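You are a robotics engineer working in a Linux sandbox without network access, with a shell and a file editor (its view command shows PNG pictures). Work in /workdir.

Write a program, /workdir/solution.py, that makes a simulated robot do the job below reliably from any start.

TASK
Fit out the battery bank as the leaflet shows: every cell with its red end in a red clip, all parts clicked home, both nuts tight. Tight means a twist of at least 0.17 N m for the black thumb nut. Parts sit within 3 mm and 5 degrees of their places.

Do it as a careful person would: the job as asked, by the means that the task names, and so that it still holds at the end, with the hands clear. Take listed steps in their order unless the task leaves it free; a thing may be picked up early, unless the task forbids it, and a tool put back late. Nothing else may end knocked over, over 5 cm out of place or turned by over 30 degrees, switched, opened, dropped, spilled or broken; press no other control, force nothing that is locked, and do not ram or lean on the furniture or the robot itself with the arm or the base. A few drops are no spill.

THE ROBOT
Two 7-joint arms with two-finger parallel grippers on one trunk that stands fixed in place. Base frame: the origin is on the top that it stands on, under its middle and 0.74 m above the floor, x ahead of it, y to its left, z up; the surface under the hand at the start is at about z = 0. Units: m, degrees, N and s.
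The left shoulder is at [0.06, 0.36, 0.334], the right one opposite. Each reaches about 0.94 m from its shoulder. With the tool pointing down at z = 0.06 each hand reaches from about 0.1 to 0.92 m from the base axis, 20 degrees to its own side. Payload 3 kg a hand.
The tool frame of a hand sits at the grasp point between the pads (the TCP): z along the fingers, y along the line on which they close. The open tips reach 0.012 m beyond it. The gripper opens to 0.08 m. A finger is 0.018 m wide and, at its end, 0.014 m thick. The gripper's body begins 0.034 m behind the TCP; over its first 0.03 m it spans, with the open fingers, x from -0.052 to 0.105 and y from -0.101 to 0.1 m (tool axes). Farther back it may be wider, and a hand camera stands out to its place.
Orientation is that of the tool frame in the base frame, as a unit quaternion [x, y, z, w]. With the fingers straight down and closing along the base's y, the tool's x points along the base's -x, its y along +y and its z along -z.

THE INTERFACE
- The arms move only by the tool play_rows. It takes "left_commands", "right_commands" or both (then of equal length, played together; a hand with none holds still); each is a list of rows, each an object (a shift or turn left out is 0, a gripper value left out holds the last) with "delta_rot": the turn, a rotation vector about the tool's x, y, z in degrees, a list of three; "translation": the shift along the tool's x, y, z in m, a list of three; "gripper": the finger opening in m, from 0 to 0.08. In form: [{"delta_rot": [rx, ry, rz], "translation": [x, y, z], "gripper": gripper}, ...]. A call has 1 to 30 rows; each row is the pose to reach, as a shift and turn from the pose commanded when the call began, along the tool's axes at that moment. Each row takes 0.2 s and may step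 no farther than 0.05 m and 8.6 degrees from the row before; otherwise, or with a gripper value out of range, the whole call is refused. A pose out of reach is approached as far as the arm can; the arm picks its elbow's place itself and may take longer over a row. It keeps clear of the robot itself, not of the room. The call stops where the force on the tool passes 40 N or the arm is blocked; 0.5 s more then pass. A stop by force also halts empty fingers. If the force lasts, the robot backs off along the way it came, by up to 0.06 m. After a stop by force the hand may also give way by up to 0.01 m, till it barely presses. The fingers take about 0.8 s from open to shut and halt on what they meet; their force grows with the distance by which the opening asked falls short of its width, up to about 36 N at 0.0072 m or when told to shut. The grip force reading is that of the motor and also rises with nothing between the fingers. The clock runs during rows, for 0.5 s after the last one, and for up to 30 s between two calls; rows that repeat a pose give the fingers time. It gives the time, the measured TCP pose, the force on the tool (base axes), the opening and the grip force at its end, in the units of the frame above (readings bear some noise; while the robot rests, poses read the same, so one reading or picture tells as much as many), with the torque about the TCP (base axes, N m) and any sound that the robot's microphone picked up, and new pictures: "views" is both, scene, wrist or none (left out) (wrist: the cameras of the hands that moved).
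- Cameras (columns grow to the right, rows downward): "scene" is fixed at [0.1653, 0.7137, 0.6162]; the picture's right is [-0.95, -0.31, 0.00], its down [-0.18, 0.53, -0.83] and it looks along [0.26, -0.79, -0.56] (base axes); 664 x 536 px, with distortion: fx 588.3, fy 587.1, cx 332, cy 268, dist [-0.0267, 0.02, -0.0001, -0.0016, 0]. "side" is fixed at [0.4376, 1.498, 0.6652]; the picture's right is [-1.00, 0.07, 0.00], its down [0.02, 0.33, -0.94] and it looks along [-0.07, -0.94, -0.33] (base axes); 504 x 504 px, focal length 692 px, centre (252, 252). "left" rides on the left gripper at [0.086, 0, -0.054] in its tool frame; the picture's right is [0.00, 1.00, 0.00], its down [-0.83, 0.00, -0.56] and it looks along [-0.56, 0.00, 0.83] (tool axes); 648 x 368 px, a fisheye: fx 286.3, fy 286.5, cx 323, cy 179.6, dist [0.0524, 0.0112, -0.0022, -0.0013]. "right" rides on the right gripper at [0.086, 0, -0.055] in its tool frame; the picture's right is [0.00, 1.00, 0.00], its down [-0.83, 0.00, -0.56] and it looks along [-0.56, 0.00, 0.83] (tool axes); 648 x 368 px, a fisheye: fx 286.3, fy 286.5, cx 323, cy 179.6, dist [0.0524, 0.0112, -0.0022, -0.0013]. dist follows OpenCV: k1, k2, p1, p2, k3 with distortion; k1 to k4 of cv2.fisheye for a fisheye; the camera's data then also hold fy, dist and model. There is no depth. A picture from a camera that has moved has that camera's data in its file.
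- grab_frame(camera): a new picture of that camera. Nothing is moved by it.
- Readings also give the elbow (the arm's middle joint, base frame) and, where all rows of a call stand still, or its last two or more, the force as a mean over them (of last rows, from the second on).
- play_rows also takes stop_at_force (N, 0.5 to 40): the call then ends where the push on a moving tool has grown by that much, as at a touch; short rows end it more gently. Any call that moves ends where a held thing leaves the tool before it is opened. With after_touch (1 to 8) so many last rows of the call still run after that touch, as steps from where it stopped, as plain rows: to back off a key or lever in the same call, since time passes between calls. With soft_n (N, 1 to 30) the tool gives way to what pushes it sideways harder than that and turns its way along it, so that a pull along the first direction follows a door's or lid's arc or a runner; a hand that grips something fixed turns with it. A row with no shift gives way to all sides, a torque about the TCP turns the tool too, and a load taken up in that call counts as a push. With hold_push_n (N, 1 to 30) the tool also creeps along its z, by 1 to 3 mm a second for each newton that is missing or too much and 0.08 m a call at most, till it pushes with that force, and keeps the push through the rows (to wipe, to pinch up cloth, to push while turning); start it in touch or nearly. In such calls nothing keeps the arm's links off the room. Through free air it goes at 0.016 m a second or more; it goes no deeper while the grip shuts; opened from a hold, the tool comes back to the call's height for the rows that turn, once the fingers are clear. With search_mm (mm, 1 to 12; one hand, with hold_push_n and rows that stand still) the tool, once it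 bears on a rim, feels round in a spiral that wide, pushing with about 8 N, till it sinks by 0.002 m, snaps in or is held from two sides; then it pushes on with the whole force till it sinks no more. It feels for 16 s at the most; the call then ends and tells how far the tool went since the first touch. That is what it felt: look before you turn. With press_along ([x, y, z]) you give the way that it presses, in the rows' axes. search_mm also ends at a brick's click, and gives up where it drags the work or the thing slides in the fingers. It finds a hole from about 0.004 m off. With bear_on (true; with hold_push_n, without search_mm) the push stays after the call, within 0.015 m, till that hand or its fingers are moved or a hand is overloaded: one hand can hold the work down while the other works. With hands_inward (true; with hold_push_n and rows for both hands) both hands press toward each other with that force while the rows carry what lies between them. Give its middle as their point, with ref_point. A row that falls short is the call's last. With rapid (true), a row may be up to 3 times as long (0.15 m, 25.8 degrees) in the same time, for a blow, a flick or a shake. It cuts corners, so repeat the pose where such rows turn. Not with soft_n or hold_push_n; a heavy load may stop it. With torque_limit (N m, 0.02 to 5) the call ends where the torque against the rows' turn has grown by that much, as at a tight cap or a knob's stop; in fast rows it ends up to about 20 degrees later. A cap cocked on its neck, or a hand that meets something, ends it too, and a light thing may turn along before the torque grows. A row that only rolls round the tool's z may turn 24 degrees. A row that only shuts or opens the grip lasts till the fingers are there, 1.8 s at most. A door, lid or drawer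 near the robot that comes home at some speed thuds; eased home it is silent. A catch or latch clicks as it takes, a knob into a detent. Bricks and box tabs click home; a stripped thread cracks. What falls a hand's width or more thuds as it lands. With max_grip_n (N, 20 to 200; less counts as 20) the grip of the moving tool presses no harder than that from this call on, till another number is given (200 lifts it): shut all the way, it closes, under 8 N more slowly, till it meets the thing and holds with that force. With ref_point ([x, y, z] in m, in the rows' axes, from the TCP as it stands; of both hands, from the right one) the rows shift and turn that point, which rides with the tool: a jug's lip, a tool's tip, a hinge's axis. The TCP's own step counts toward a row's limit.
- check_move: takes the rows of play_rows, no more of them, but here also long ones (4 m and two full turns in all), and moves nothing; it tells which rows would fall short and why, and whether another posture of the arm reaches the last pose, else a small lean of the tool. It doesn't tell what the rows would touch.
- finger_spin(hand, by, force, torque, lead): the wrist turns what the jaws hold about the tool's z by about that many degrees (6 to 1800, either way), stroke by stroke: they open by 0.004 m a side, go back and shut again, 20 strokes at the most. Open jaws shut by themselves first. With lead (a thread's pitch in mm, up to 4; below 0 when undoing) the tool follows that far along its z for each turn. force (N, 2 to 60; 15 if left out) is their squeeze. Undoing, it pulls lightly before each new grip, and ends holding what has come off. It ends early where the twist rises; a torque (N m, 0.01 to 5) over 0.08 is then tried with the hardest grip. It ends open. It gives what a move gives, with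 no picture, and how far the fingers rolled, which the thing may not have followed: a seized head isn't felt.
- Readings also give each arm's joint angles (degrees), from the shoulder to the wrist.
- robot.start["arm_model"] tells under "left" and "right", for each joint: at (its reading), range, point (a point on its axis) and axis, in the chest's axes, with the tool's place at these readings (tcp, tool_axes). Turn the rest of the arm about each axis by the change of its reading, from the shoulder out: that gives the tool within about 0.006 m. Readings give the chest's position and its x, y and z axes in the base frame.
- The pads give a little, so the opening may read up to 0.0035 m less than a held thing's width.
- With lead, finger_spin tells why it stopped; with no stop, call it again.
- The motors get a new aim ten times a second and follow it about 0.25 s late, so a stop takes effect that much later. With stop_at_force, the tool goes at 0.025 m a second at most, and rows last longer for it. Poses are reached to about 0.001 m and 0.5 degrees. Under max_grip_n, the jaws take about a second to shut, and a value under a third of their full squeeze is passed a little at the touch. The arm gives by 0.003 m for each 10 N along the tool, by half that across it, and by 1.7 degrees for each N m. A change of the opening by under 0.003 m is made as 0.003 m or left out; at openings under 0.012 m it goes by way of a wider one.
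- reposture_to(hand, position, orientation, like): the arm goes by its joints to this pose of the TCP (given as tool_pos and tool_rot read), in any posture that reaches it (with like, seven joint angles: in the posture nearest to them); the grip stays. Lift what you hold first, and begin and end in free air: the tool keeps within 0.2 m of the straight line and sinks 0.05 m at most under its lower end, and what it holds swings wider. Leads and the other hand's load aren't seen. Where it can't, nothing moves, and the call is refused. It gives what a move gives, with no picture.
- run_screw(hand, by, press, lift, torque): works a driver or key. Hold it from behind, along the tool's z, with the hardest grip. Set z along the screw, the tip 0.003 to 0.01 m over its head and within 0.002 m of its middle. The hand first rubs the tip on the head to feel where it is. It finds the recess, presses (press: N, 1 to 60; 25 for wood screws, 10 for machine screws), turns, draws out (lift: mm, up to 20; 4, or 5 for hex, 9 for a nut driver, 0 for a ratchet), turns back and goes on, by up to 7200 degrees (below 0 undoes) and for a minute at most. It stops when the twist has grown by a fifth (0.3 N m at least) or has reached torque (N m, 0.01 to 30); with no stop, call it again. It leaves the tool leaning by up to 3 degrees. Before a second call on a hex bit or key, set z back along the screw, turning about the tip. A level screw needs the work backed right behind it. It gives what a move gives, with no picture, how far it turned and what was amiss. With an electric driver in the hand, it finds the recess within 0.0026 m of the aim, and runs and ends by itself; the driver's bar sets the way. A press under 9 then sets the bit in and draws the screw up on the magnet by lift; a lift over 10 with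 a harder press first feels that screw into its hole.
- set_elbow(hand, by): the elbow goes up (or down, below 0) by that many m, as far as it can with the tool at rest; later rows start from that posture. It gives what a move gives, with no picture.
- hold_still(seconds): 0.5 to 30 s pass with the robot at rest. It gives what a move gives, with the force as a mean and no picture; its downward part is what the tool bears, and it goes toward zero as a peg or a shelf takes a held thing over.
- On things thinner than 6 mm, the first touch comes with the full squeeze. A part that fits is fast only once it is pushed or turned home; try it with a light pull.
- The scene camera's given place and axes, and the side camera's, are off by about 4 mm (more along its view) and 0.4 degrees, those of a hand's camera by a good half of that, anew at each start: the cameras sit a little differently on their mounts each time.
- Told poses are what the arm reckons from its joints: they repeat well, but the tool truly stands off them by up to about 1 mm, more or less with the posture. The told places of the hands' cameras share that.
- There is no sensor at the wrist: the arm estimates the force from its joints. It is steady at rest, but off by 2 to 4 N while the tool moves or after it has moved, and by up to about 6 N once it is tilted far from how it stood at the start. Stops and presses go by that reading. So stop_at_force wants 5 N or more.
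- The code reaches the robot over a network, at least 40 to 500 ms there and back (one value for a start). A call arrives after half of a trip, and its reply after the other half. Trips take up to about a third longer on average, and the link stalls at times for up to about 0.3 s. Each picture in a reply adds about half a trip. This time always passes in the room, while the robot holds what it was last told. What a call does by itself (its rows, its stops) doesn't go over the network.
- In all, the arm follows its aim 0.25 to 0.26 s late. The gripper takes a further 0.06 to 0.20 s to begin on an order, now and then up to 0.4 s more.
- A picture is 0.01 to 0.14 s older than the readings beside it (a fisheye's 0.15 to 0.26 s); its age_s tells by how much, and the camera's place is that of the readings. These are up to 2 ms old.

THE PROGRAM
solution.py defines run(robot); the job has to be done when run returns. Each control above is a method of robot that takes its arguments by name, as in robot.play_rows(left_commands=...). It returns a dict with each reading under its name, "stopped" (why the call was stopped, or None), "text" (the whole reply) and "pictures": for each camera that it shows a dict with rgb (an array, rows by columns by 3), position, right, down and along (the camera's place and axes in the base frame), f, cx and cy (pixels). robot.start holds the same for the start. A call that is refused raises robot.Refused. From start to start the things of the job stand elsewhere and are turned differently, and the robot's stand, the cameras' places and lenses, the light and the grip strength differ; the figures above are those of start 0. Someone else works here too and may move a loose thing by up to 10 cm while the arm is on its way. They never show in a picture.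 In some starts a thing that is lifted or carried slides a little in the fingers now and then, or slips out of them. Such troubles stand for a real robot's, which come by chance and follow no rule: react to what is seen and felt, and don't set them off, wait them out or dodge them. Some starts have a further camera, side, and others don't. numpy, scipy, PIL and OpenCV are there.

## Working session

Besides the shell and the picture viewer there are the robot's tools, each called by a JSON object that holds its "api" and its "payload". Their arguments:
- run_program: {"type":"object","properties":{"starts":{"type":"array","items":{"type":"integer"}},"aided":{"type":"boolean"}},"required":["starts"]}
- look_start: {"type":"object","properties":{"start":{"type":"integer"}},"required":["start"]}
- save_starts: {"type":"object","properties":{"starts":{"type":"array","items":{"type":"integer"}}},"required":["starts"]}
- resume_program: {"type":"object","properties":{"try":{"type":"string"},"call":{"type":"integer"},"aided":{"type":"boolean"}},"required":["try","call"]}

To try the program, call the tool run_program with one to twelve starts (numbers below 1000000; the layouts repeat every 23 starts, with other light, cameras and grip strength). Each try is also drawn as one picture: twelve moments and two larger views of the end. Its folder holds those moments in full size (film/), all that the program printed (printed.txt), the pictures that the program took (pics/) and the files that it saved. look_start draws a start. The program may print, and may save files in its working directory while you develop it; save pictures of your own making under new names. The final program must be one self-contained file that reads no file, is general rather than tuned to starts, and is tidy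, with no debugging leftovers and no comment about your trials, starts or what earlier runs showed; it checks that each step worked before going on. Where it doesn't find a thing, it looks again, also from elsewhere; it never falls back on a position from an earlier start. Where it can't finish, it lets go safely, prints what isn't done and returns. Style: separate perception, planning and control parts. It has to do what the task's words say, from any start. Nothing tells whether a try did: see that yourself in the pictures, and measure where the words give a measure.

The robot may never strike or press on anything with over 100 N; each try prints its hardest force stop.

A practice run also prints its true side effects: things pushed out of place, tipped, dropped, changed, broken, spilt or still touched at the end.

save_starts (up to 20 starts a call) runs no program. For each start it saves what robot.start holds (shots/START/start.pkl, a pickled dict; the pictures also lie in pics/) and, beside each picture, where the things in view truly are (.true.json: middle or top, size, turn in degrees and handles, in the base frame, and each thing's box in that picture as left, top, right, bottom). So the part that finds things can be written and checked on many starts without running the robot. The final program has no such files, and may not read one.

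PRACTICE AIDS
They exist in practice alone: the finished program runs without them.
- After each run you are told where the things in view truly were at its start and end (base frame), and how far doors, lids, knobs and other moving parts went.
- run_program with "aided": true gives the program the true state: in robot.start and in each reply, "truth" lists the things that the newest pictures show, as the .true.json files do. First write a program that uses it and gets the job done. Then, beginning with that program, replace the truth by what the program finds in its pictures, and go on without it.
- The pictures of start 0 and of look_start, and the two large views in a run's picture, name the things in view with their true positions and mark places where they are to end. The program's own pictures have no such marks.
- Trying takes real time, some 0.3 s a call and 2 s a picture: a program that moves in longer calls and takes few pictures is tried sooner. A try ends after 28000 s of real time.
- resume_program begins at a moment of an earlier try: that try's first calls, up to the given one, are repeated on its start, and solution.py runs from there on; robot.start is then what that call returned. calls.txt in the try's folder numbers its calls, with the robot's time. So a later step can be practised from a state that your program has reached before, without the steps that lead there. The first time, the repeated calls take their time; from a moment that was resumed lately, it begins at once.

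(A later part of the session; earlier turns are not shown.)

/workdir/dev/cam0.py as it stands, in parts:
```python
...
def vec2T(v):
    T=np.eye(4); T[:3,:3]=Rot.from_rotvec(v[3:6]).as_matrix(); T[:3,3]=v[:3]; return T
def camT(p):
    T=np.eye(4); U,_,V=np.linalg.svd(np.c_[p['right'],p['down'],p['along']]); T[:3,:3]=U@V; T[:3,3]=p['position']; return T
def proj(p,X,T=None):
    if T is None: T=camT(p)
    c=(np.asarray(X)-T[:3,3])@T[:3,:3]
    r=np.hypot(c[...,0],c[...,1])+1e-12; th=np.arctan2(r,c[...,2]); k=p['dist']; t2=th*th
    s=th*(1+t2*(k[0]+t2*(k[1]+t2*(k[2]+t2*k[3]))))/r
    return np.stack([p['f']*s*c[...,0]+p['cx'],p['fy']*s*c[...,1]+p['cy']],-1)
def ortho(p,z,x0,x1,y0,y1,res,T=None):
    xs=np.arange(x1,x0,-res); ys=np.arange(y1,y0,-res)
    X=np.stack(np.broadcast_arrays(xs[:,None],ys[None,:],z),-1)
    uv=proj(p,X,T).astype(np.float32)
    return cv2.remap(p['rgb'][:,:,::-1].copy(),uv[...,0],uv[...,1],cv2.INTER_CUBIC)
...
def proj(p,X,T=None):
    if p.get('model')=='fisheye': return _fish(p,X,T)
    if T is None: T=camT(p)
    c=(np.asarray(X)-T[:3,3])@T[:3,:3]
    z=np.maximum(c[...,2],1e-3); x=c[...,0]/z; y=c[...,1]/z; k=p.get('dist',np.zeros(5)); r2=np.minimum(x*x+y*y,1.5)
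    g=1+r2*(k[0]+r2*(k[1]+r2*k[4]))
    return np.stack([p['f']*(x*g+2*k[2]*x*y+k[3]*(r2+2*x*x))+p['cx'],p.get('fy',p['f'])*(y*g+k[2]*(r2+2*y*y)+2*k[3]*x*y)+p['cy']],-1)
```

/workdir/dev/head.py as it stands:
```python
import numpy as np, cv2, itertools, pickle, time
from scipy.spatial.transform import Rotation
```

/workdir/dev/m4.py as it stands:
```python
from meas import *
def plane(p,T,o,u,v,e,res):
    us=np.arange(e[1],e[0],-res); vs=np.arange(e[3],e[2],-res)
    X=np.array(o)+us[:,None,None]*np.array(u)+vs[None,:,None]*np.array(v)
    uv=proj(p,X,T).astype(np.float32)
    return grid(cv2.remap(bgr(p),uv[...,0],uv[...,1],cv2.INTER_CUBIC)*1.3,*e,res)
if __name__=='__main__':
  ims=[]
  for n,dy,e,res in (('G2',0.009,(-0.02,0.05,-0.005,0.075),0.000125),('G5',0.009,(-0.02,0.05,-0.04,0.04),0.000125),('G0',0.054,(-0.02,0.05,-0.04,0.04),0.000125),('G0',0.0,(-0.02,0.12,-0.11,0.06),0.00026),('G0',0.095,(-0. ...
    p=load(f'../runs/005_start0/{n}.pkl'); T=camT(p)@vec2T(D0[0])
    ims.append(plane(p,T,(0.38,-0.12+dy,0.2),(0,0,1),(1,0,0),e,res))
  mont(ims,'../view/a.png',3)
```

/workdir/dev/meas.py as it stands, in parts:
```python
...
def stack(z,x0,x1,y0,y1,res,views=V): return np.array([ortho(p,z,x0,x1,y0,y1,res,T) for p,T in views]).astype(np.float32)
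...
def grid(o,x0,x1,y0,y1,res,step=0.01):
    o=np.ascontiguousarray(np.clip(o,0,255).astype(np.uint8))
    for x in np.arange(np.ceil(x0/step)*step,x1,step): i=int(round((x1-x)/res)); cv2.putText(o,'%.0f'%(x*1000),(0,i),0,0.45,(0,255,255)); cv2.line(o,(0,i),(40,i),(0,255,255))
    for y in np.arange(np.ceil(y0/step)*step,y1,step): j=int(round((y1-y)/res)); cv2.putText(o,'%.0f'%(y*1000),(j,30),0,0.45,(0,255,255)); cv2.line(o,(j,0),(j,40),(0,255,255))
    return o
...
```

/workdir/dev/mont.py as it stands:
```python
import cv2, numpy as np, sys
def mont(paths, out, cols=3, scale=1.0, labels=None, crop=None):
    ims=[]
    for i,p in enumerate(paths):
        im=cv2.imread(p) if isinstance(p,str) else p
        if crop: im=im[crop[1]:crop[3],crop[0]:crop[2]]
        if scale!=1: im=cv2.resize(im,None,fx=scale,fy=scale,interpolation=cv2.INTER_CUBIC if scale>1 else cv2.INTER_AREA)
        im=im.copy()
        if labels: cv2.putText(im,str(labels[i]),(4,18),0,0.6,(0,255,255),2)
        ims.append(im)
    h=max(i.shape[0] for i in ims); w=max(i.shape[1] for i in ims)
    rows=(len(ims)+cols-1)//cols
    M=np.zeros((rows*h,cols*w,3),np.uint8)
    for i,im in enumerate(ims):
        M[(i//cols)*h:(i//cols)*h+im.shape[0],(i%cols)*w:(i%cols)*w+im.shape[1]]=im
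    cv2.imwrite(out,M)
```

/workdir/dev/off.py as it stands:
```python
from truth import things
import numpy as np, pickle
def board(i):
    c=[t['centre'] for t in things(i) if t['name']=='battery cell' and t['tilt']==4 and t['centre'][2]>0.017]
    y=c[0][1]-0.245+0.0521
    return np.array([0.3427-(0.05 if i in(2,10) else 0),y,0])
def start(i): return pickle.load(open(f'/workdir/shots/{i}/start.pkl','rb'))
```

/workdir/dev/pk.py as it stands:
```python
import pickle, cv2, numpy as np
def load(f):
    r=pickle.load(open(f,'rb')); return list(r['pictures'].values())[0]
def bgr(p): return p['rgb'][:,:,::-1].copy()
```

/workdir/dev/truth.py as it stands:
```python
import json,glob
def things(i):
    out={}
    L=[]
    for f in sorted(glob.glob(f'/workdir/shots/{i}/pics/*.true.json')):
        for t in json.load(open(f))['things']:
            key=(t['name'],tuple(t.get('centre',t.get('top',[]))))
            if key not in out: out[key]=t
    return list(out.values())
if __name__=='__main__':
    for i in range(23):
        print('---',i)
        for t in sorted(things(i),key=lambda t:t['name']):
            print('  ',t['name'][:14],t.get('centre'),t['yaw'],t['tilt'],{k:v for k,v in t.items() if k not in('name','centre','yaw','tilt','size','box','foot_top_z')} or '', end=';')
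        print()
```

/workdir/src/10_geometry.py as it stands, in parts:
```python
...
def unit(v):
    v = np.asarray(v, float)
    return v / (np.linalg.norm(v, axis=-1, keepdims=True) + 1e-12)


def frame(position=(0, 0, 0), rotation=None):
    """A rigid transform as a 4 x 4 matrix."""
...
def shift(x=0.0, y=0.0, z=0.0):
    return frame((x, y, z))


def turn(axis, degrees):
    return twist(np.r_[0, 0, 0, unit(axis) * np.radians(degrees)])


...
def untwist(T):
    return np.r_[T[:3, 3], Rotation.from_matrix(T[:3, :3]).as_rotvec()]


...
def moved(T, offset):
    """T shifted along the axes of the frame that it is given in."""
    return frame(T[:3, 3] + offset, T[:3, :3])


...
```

View /workdir/view/a.png

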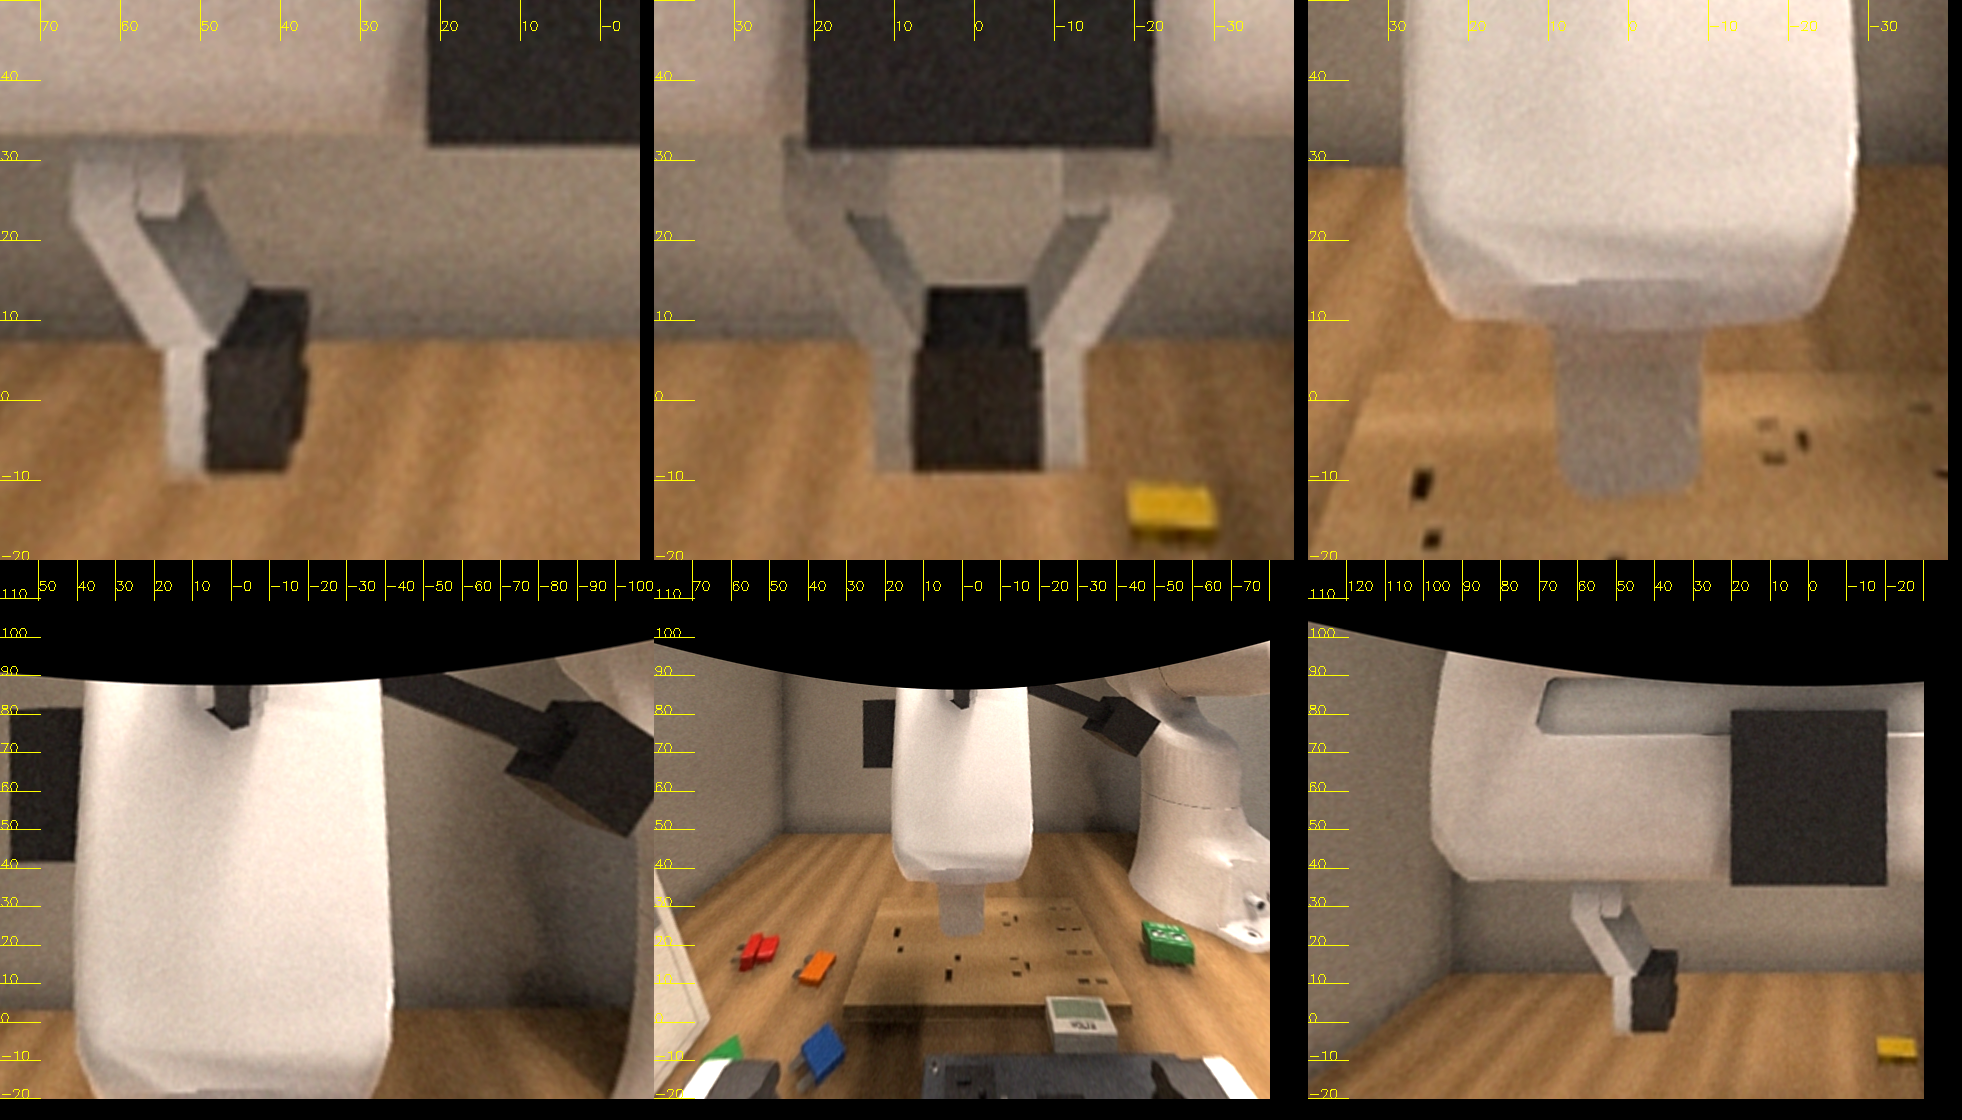

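```bash
cd /workdir
cat > src/40_kinematics.py <<'E'
# ======================================================================================
# Planning: the arm and its clearance
# ======================================================================================

def spin(axis, angles):
    """Rotation matrices about the x (0) or z (2) axis for an array of angles in degrees."""
    a = np.radians(angles)
    i, j = (axis + 1) % 3, (axis + 2) % 3
    R = np.zeros(np.shape(a) + (3, 3))
    R[..., axis, axis] = 1
    R[..., i, i] = R[..., j, j] = np.cos(a)
    R[..., j, i] = np.sin(a)
    R[..., i, j] = -R[..., j, i]
    return R


class ArmModel:
    """Kinematics and bulk of one arm. The left arm is the mirror image of the right one."""

    # Per joint: offset, twist and rise (modified Denavit-Hartenberg), sign and zero of the reading.
    JOINTS = ((0, 0, 0, 1, 0), (0, -90, 0, 1, 0), (0, 90, 0.316, 1, 0), (0.0825, 90, 0, -1, 0),
              (-0.0825, -90, 0.384, 1, 0), (0, 90, 0, -1, 180), (0.088, 90, 0, 1, 45))
    TOOL = shift(z=0.207) @ turn(EZ, 135)
    # Balls that enclose the links: link, x, y, z, radius (mm). Link 0 is the foot.
    BALLS = np.array([
        (0, 0, 0, -285, 68), (0, 0, 0, -250, 63), (0, 0, 0, -215, 60), (0, -75, 0, -290, 72),
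        (1, 0, 0, -175, 60), (1, 0, 0, -135, 60), (1, 0, -22, -95, 60), (1, 0, -50, -50, 58),
        (1, 0, -72, 0, 59), (1, 0, -25, 0, 60),
        (2, 0, 0, 25, 60), (2, 0, 0, 72, 59), (2, 0, -50, 50, 58), (2, 0, -95, 22, 60),
        (2, 0, -135, 0, 60), (2, 0, -178, 0, 60),
        (3, 0, 0, -100, 60), (3, 10, 10, -58, 60), (3, 48, 38, -25, 58), (3, 82, 58, 0, 57),
        (3, 82, 20, 0, 58),
        (4, 0, 0, 20, 58), (4, 0, 0, 58, 57), (4, -35, 25, 38, 58), (4, -72, 58, 10, 60),
        (4, -82, 100, 0, 60),
        (5, 0, 0, -240, 58), (5, 0, 12, -200, 58), (5, 0, 50, -160, 44), (5, 0, 75, -122, 36),
        (5, 0, 87, -85, 34), (5, 0, 88, -48, 40), (5, 0, 82, 0, 50), (5, 0, 40, 0, 52),
        (6, 0, 0, 0, 52), (6, 45, 10, 5, 52), (6, 88, 42, 0, 50), (6, 88, 0, 0, 50),
        (6, 88, -35, 0, 48),
        (7, 0, 0, 75, 48), (7, 45, 45, 85, 34)], float)
    LINK = BALLS[:, 0].astype(int)
    RADIUS = BALLS[:, 4] * MM

    def __init__(self, start, hand):
        model = start["arm_model"][hand]
        self.limits = np.array(model["range"], float)
        self.shoulder = np.array(start["chest position"]) + model["point"][0]
        self.mirror = np.array([1.0, -1.0 if hand == "left" else 1.0, 1.0])

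    def forward(self, joints):
        """Tool frames (n, 4, 4) and ball centres (n, m, 3) for rows of joint angles."""
        joints = np.atleast_2d(joints)
        R = np.tile(np.eye(3), (len(joints), 1, 1))
        p = np.zeros((len(joints), 3))
        links = [(R, p)]
        for i, (offset, lean, rise, sign, zero) in enumerate(self.JOINTS):
            R = R @ spin(0, lean)
            p = p + R @ np.array([offset, 0, rise])
            R = R @ spin(2, sign * joints[:, i] + zero)
            links.append((R, p))
        balls = np.stack([links[k][1] + links[k][0] @ (ball[1:4] * MM)
                          for k, ball in zip(self.LINK, self.BALLS)], 1)
        tools = np.tile(np.eye(4), (len(joints), 1, 1))
        tools[:, :3, :3] = R @ self.TOOL[:3, :3] * np.outer(self.mirror, self.mirror)
        tools[:, :3, 3] = (p + R @ self.TOOL[:3, 3]) * self.mirror + self.shoulder
        return tools, balls * self.mirror + self.shoulder

    def tool(self, joints):
        return self.forward(joints)[0][0]

    def spare(self, joints):
        """Degrees left to the nearest joint limit."""
        return np.minimum(joints - self.limits[:, 0], self.limits[:, 1] - joints).min(-1)

    def postures(self, tool, step=3.0, spare=3.0):
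        """All postures that reach a tool frame, solved in closed form for a range of wrist rolls."""
        mirrored = frame((tool[:3, 3] - self.shoulder) * self.mirror,
                         tool[:3, :3] * np.outer(self.mirror, self.mirror)) @ inv(self.TOOL)
        q7 = np.arange(self.limits[6, 0] + spare, self.limits[6, 1] - spare, step)
        R = mirrored[:3, :3] @ spin(2, -(q7 + 45))
        wrist = mirrored[:3, 3] - self.JOINTS[6][0] * R[:, :, 0]
        R6 = R @ spin(0, -90)
        upper, lower = complex(-0.0825, -0.316), complex(-0.0825, 0.384)
        cosine = (abs(upper) ** 2 + abs(lower) ** 2 - (wrist ** 2).sum(1)) / (2 * abs(upper * lower))
        q4 = np.degrees(np.angle(lower / upper) % (2 * np.pi) - np.arccos(np.clip(cosine, -1, 1)))
        back = upper * np.exp(1j * np.radians(q4)) - lower
        seen = -np.einsum("nij,ni->nj", R6, wrist)
        sine = seen[:, 2] / (back.real + 1e-12)
        good = np.tile((abs(cosine) < 1) & (abs(sine) < 1), 2)
        q5 = np.degrees(np.arcsin(np.clip(sine, -1, 1)))
        q5 = np.r_[q5, 180 - q5][good]
        q4, q7, back, seen, R6 = (np.concatenate([v, v])[good] for v in (q4, q7, back, seen, R6))
        t6 = np.degrees(np.arctan2(back.imag, back.real * np.cos(np.radians(q5)))
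                        - np.arctan2(seen[:, 1], seen[:, 0]))
        R3 = R6 @ spin(2, -t6) @ spin(0, -90) @ spin(2, -q5) @ spin(0, 90) @ spin(2, q4) @ spin(0, -90)
        q1 = np.degrees(np.arctan2(R3[:, 1, 2], R3[:, 0, 2]))
        q2 = np.degrees(np.arccos(np.clip(R3[:, 2, 2], -1, 1)))
        q3 = np.degrees(np.arctan2(R3[:, 2, 1], -R3[:, 2, 0]))
        joints = np.r_[np.c_[q1, q2, q3, q4, q5, 180 - t6, q7],
                       np.c_[q1 + 180, -q2, q3 + 180, q4, q5, 180 - t6, q7]]
        joints = (joints - self.limits[:, 0]) % 360 + self.limits[:, 0]
        return joints[self.spare(joints) >= spare]

    def follow(self, joints, tools):
        """The joints along a row of tool frames, moving as little as can be; None if they run out."""
        path = []
        for tool in tools:
            for _ in range(6):
                frames = self.forward(joints + np.r_[np.zeros((1, 7)), np.eye(7) * 0.01])[0]
                error = untwist(inv(frames[0]) @ tool)
                if np.abs(error).max() < 3e-4:
                    break
                steps = inv(frames[0]) @ frames[1:]
                jacobian = np.c_[steps[:, :3, 3], steps[:, 2, 1], steps[:, 0, 2], steps[:, 1, 0]].T / 0.01
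                joints = joints + np.clip(np.linalg.lstsq(jacobian, error, rcond=None)[0], -15, 15)
            else:
                return None
            path.append(joints)
        return np.array(path) if self.spare(np.array(path)).min() > 1.0 else None
E
cat > dev/ld.py <<'E'
import glob,sys
sys.path.insert(0,'/workdir/dev')
exec(open('/workdir/dev/head.py').read())
for _f in sorted(glob.glob('/workdir/src/[1-8]*.py')): exec(compile(open(_f).read(),_f,'exec'))
from off import board as true_board, start as load_start
from truth import things
from mont import mont
from pk import load as loadpic, bgr
np.set_printoptions(precision=4,suppress=True,linewidth=200)
E
cat > dev/k3.py <<'E'
exec(open('/workdir/dev/ld.py').read())
import cam0
s=load_start(0)
for h in ('left','right'):
    m=ArmModel(s,h); q=np.array(s['arm_model'][h]['at']); T=m.tool(q); print(T[:3,3],s[h+'_tool_pos'])
    t=time.time(); Q=m.postures(T); print(len(Q),time.time()-t,np.abs(m.forward(Q)[0]-T).max(),Q[np.abs(Q-q).sum(1).argmin()],q)
    t=time.time(); print(m.follow(q,[moved(T,(0,0,-0.03*k)) for k in range(1,4)]),time.time()-t)
ims=[]
for i,c in ((0,'side'),(10,'side'),(2,'side'),(8,'side'),(10,'scene'),(3,'scene')):
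    s=load_start(i); p=s['pictures'][c]; im=bgr(p); T=cam0.camT(p)
    for h in ('left','right'):
        m=ArmModel(s,h); B=m.forward(np.array(s['arm_model'][h]['at']))[1][0]
        mask=np.zeros(im.shape[:2],np.uint8)
        for b,r in zip(B,m.RADIUS):
            z=(b-T[:3,3])@T[:3,2]
            if z<0.1: continue
            d=unit(b-T[:3,3]); u=unit(np.cross(d,EZ)); v=np.cross(d,u); a=np.linspace(0,6.28,30)[:,None]
            cv2.fillConvexPoly(mask,cam0.proj(p,b+r*(np.cos(a)*u+np.sin(a)*v)).round().astype(np.int32),1)
        cv2.drawContours(im,cv2.findContours(mask,cv2.RETR_LIST,cv2.CHAIN_APPROX_NONE)[0],-1,(0,255,0) if h=='left' else (0,0,255))
    ims.append(im)
mont(ims,'../view/a.png',3)
E
cd dev; python3 k3.py
```

```text
[0.5983 0.1578 0.2866] [0.5984, 0.1579, 0.2869]
57 0.00048470497131347656 1.2723988529472763e-12 [  7.4747   7.3867  13.5193 116.3436  -2.0725  56.4845  22.    ] [ 16.11   7.21   4.61 116.35  -0.7   56.46  21.04]
[[ 16.1466   9.3091   4.5748 118.2901  -0.9397  52.4286  21.204 ]
 [ 16.1981  11.7424   4.5123 119.8288  -1.233   48.4657  21.4035]
 [ 16.2711  14.4935   4.4129 120.9659  -1.5797  44.5877  21.6387]] 0.003290414810180664
[ 0.6077 -0.2805  0.3235] [0.6081, -0.2802, 0.3238]
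64 0.00029754638671875 1.341760036410733e-12 [ 53.211    2.182  -45.3793 117.8845   1.7805  60.6917   7.    ] [  5.03   1.54   3.26 117.89  -0.1   60.67   8.36]
[[  5.0436   3.2922   3.264  120.3293  -0.2242  56.4814   8.4484]
 [  5.0613   5.4068   3.2568 122.3708  -0.387   52.3292   8.5627]
 [  5.0865   7.8725   3.2319 124.0138  -0.5928  48.2251   8.7057]] 0.002816915512084961
```

View /workdir/view/a.png

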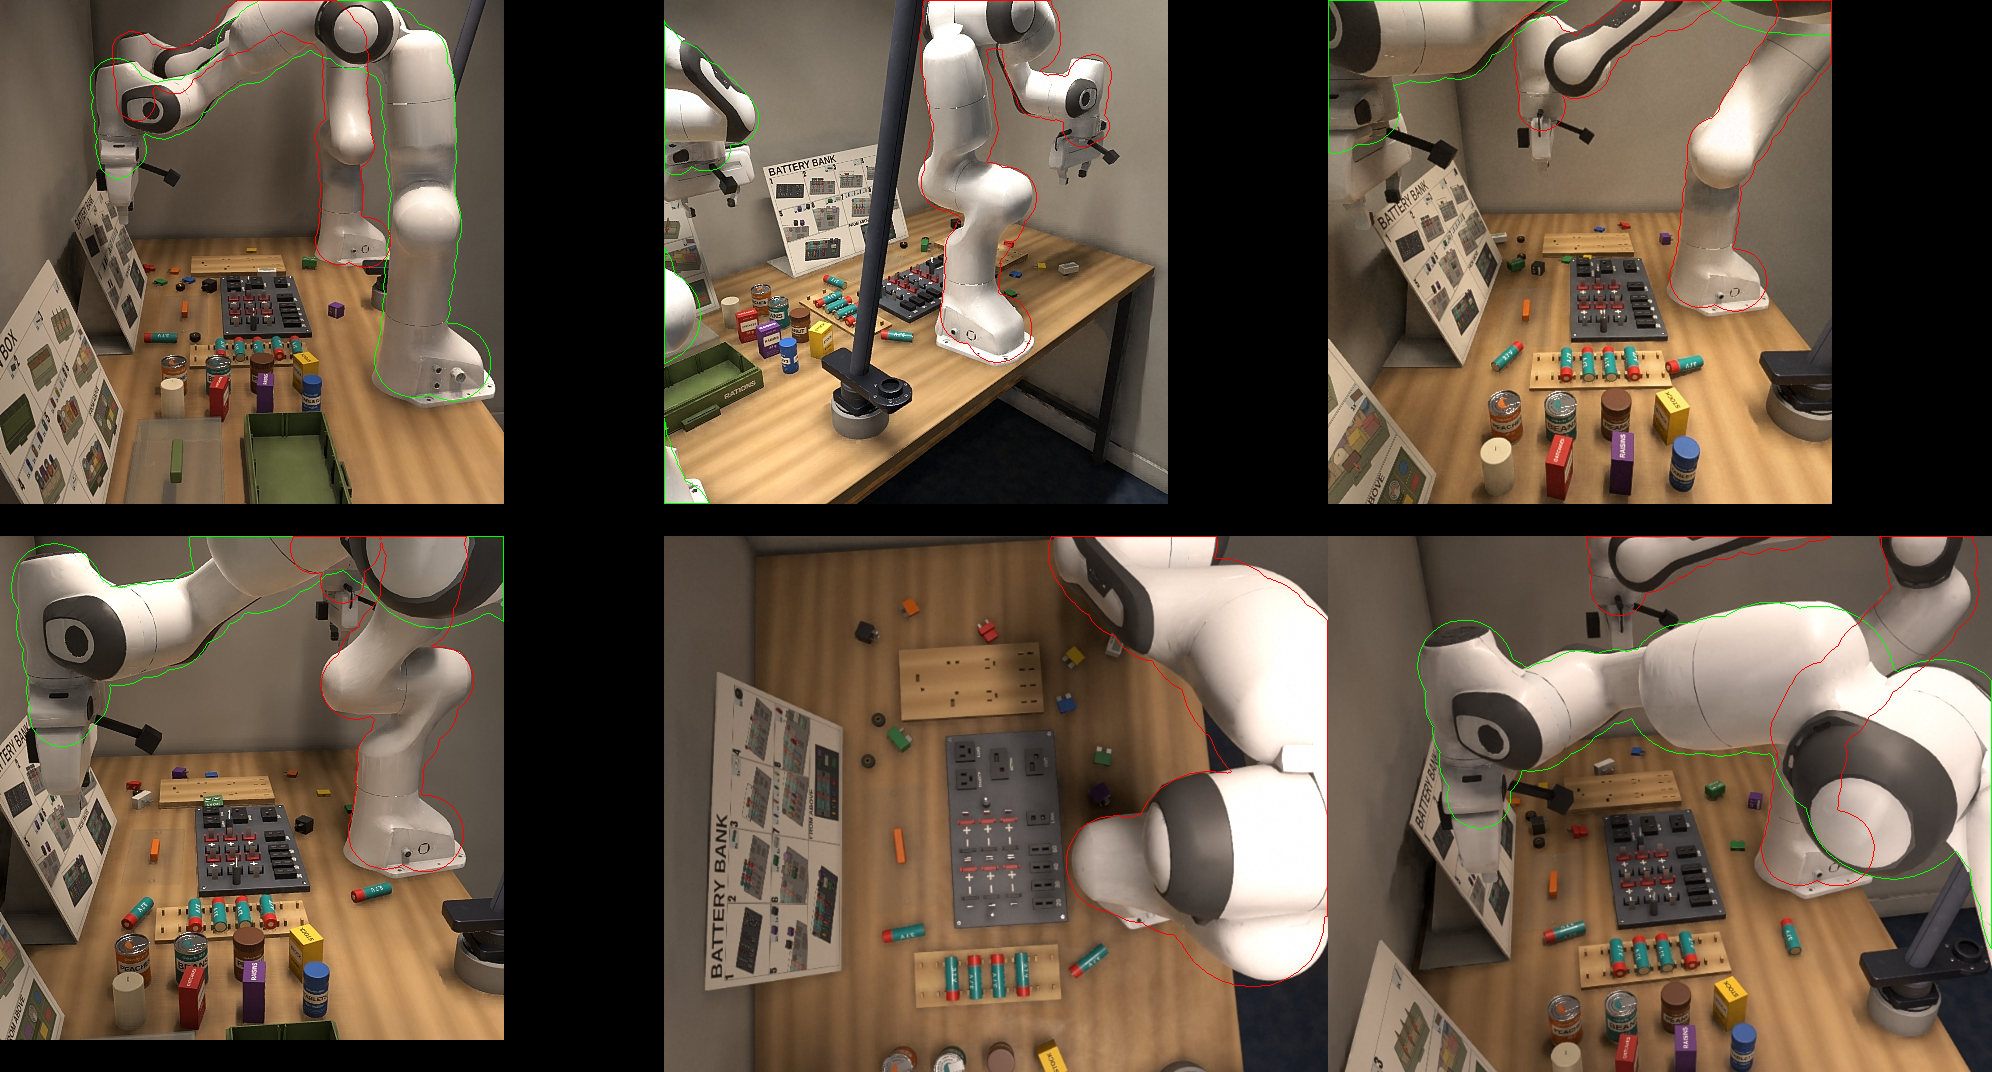

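```bash
cd /workdir/dev; cat > m5.py <<'E'
from meas import *; from off import *
from m4 import plane
ims=[]
e=(-0.13,0.2,-0.52,0.1,0.001)
for i,c in ((7,'scene'),(10,'side'),(14,'scene')):
    p=start(i)['pictures'][c]; ims.append(grid(ortho(p,0.005,*e),*e,step=0.05))
p=load('../runs/004_start0/board5.pkl'); ims.append(grid(ortho(p,0.005,*e,camT(p)@vec2T(D0[0]))*1.3,*e,step=0.05))
import m4
def pl(p,o,u,v,e,res):
    us=np.arange(e[1],e[0],-res); vs=np.arange(e[3],e[2],-res)
    X=np.array(o)+us[:,None,None]*np.array(u)+vs[None,:,None]*np.array(v)
    uv=proj(p,X).astype(np.float32)
    return grid(cv2.remap(bgr(p),uv[...,0],uv[...,1],cv2.INTER_CUBIC)*1.3,*e,res,step=0.05)
ims.append(pl(start(5)['pictures']['scene'],(0,0,0),(0,0,1),(1,0,0),(-0.03,0.6,-0.25,0.25),0.0015))
ims.append(pl(start(6)['pictures']['scene'],(0,0,0),(0,0,1),(1,0,0),(-0.03,0.45,-0.25,0.25),0.0012))
ims.append(pl(start(0)['pictures']['side'],(0,0.2,0),(0,0,1),(1,0,0),(-0.03,0.38,0.4,0.85),0.001))
ims.append(pl(start(0)['pictures']['side'],(0,0.38,0),(0,0,1),(1,0,0),(-0.03,0.2,0.15,0.6),0.00075))
ims.append(pl(start(10)['pictures']['side'],(0,0,0),(0,0,1),(0,1,0),(-0.03,0.38,-0.25,0.25),0.001))
mont(ims,'../view/a.png',3)
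E
python3 m5.py; cat > m6.py <<'E'
from meas import *; from off import *
ims=[]
e=(-0.16,0.44,-0.43,0.26,0.0015)
for i in (1,2,4,7,10,14,17,21,9,13,16,20):
    p=start(i)['pictures']['scene']; T=camT(p); T[:3,3]-=board(i); o=grid(ortho(p,0.008,*e,T),*e,step=0.1)
    for (x0,x1,y0,y1) in ((-0.11,0.145,-0.385,-0.252),(0.25,0.4,-0.28,0.148),(-0.106,0.135,0.145,0.24),(-0.124,0.064,-0.2185,0.1116)):
        cv2.rectangle(o,(int((e[3]-y0)/e[4]),int((e[1]-x0)/e[4])),(int((e[3]-y1)/e[4]),int((e[1]-x1)/e[4])),(0,255,0))
    ims.append(o)
mont(ims,'../view/b.png',4)
E
python3 m6.py
```

```text
(no output)
```

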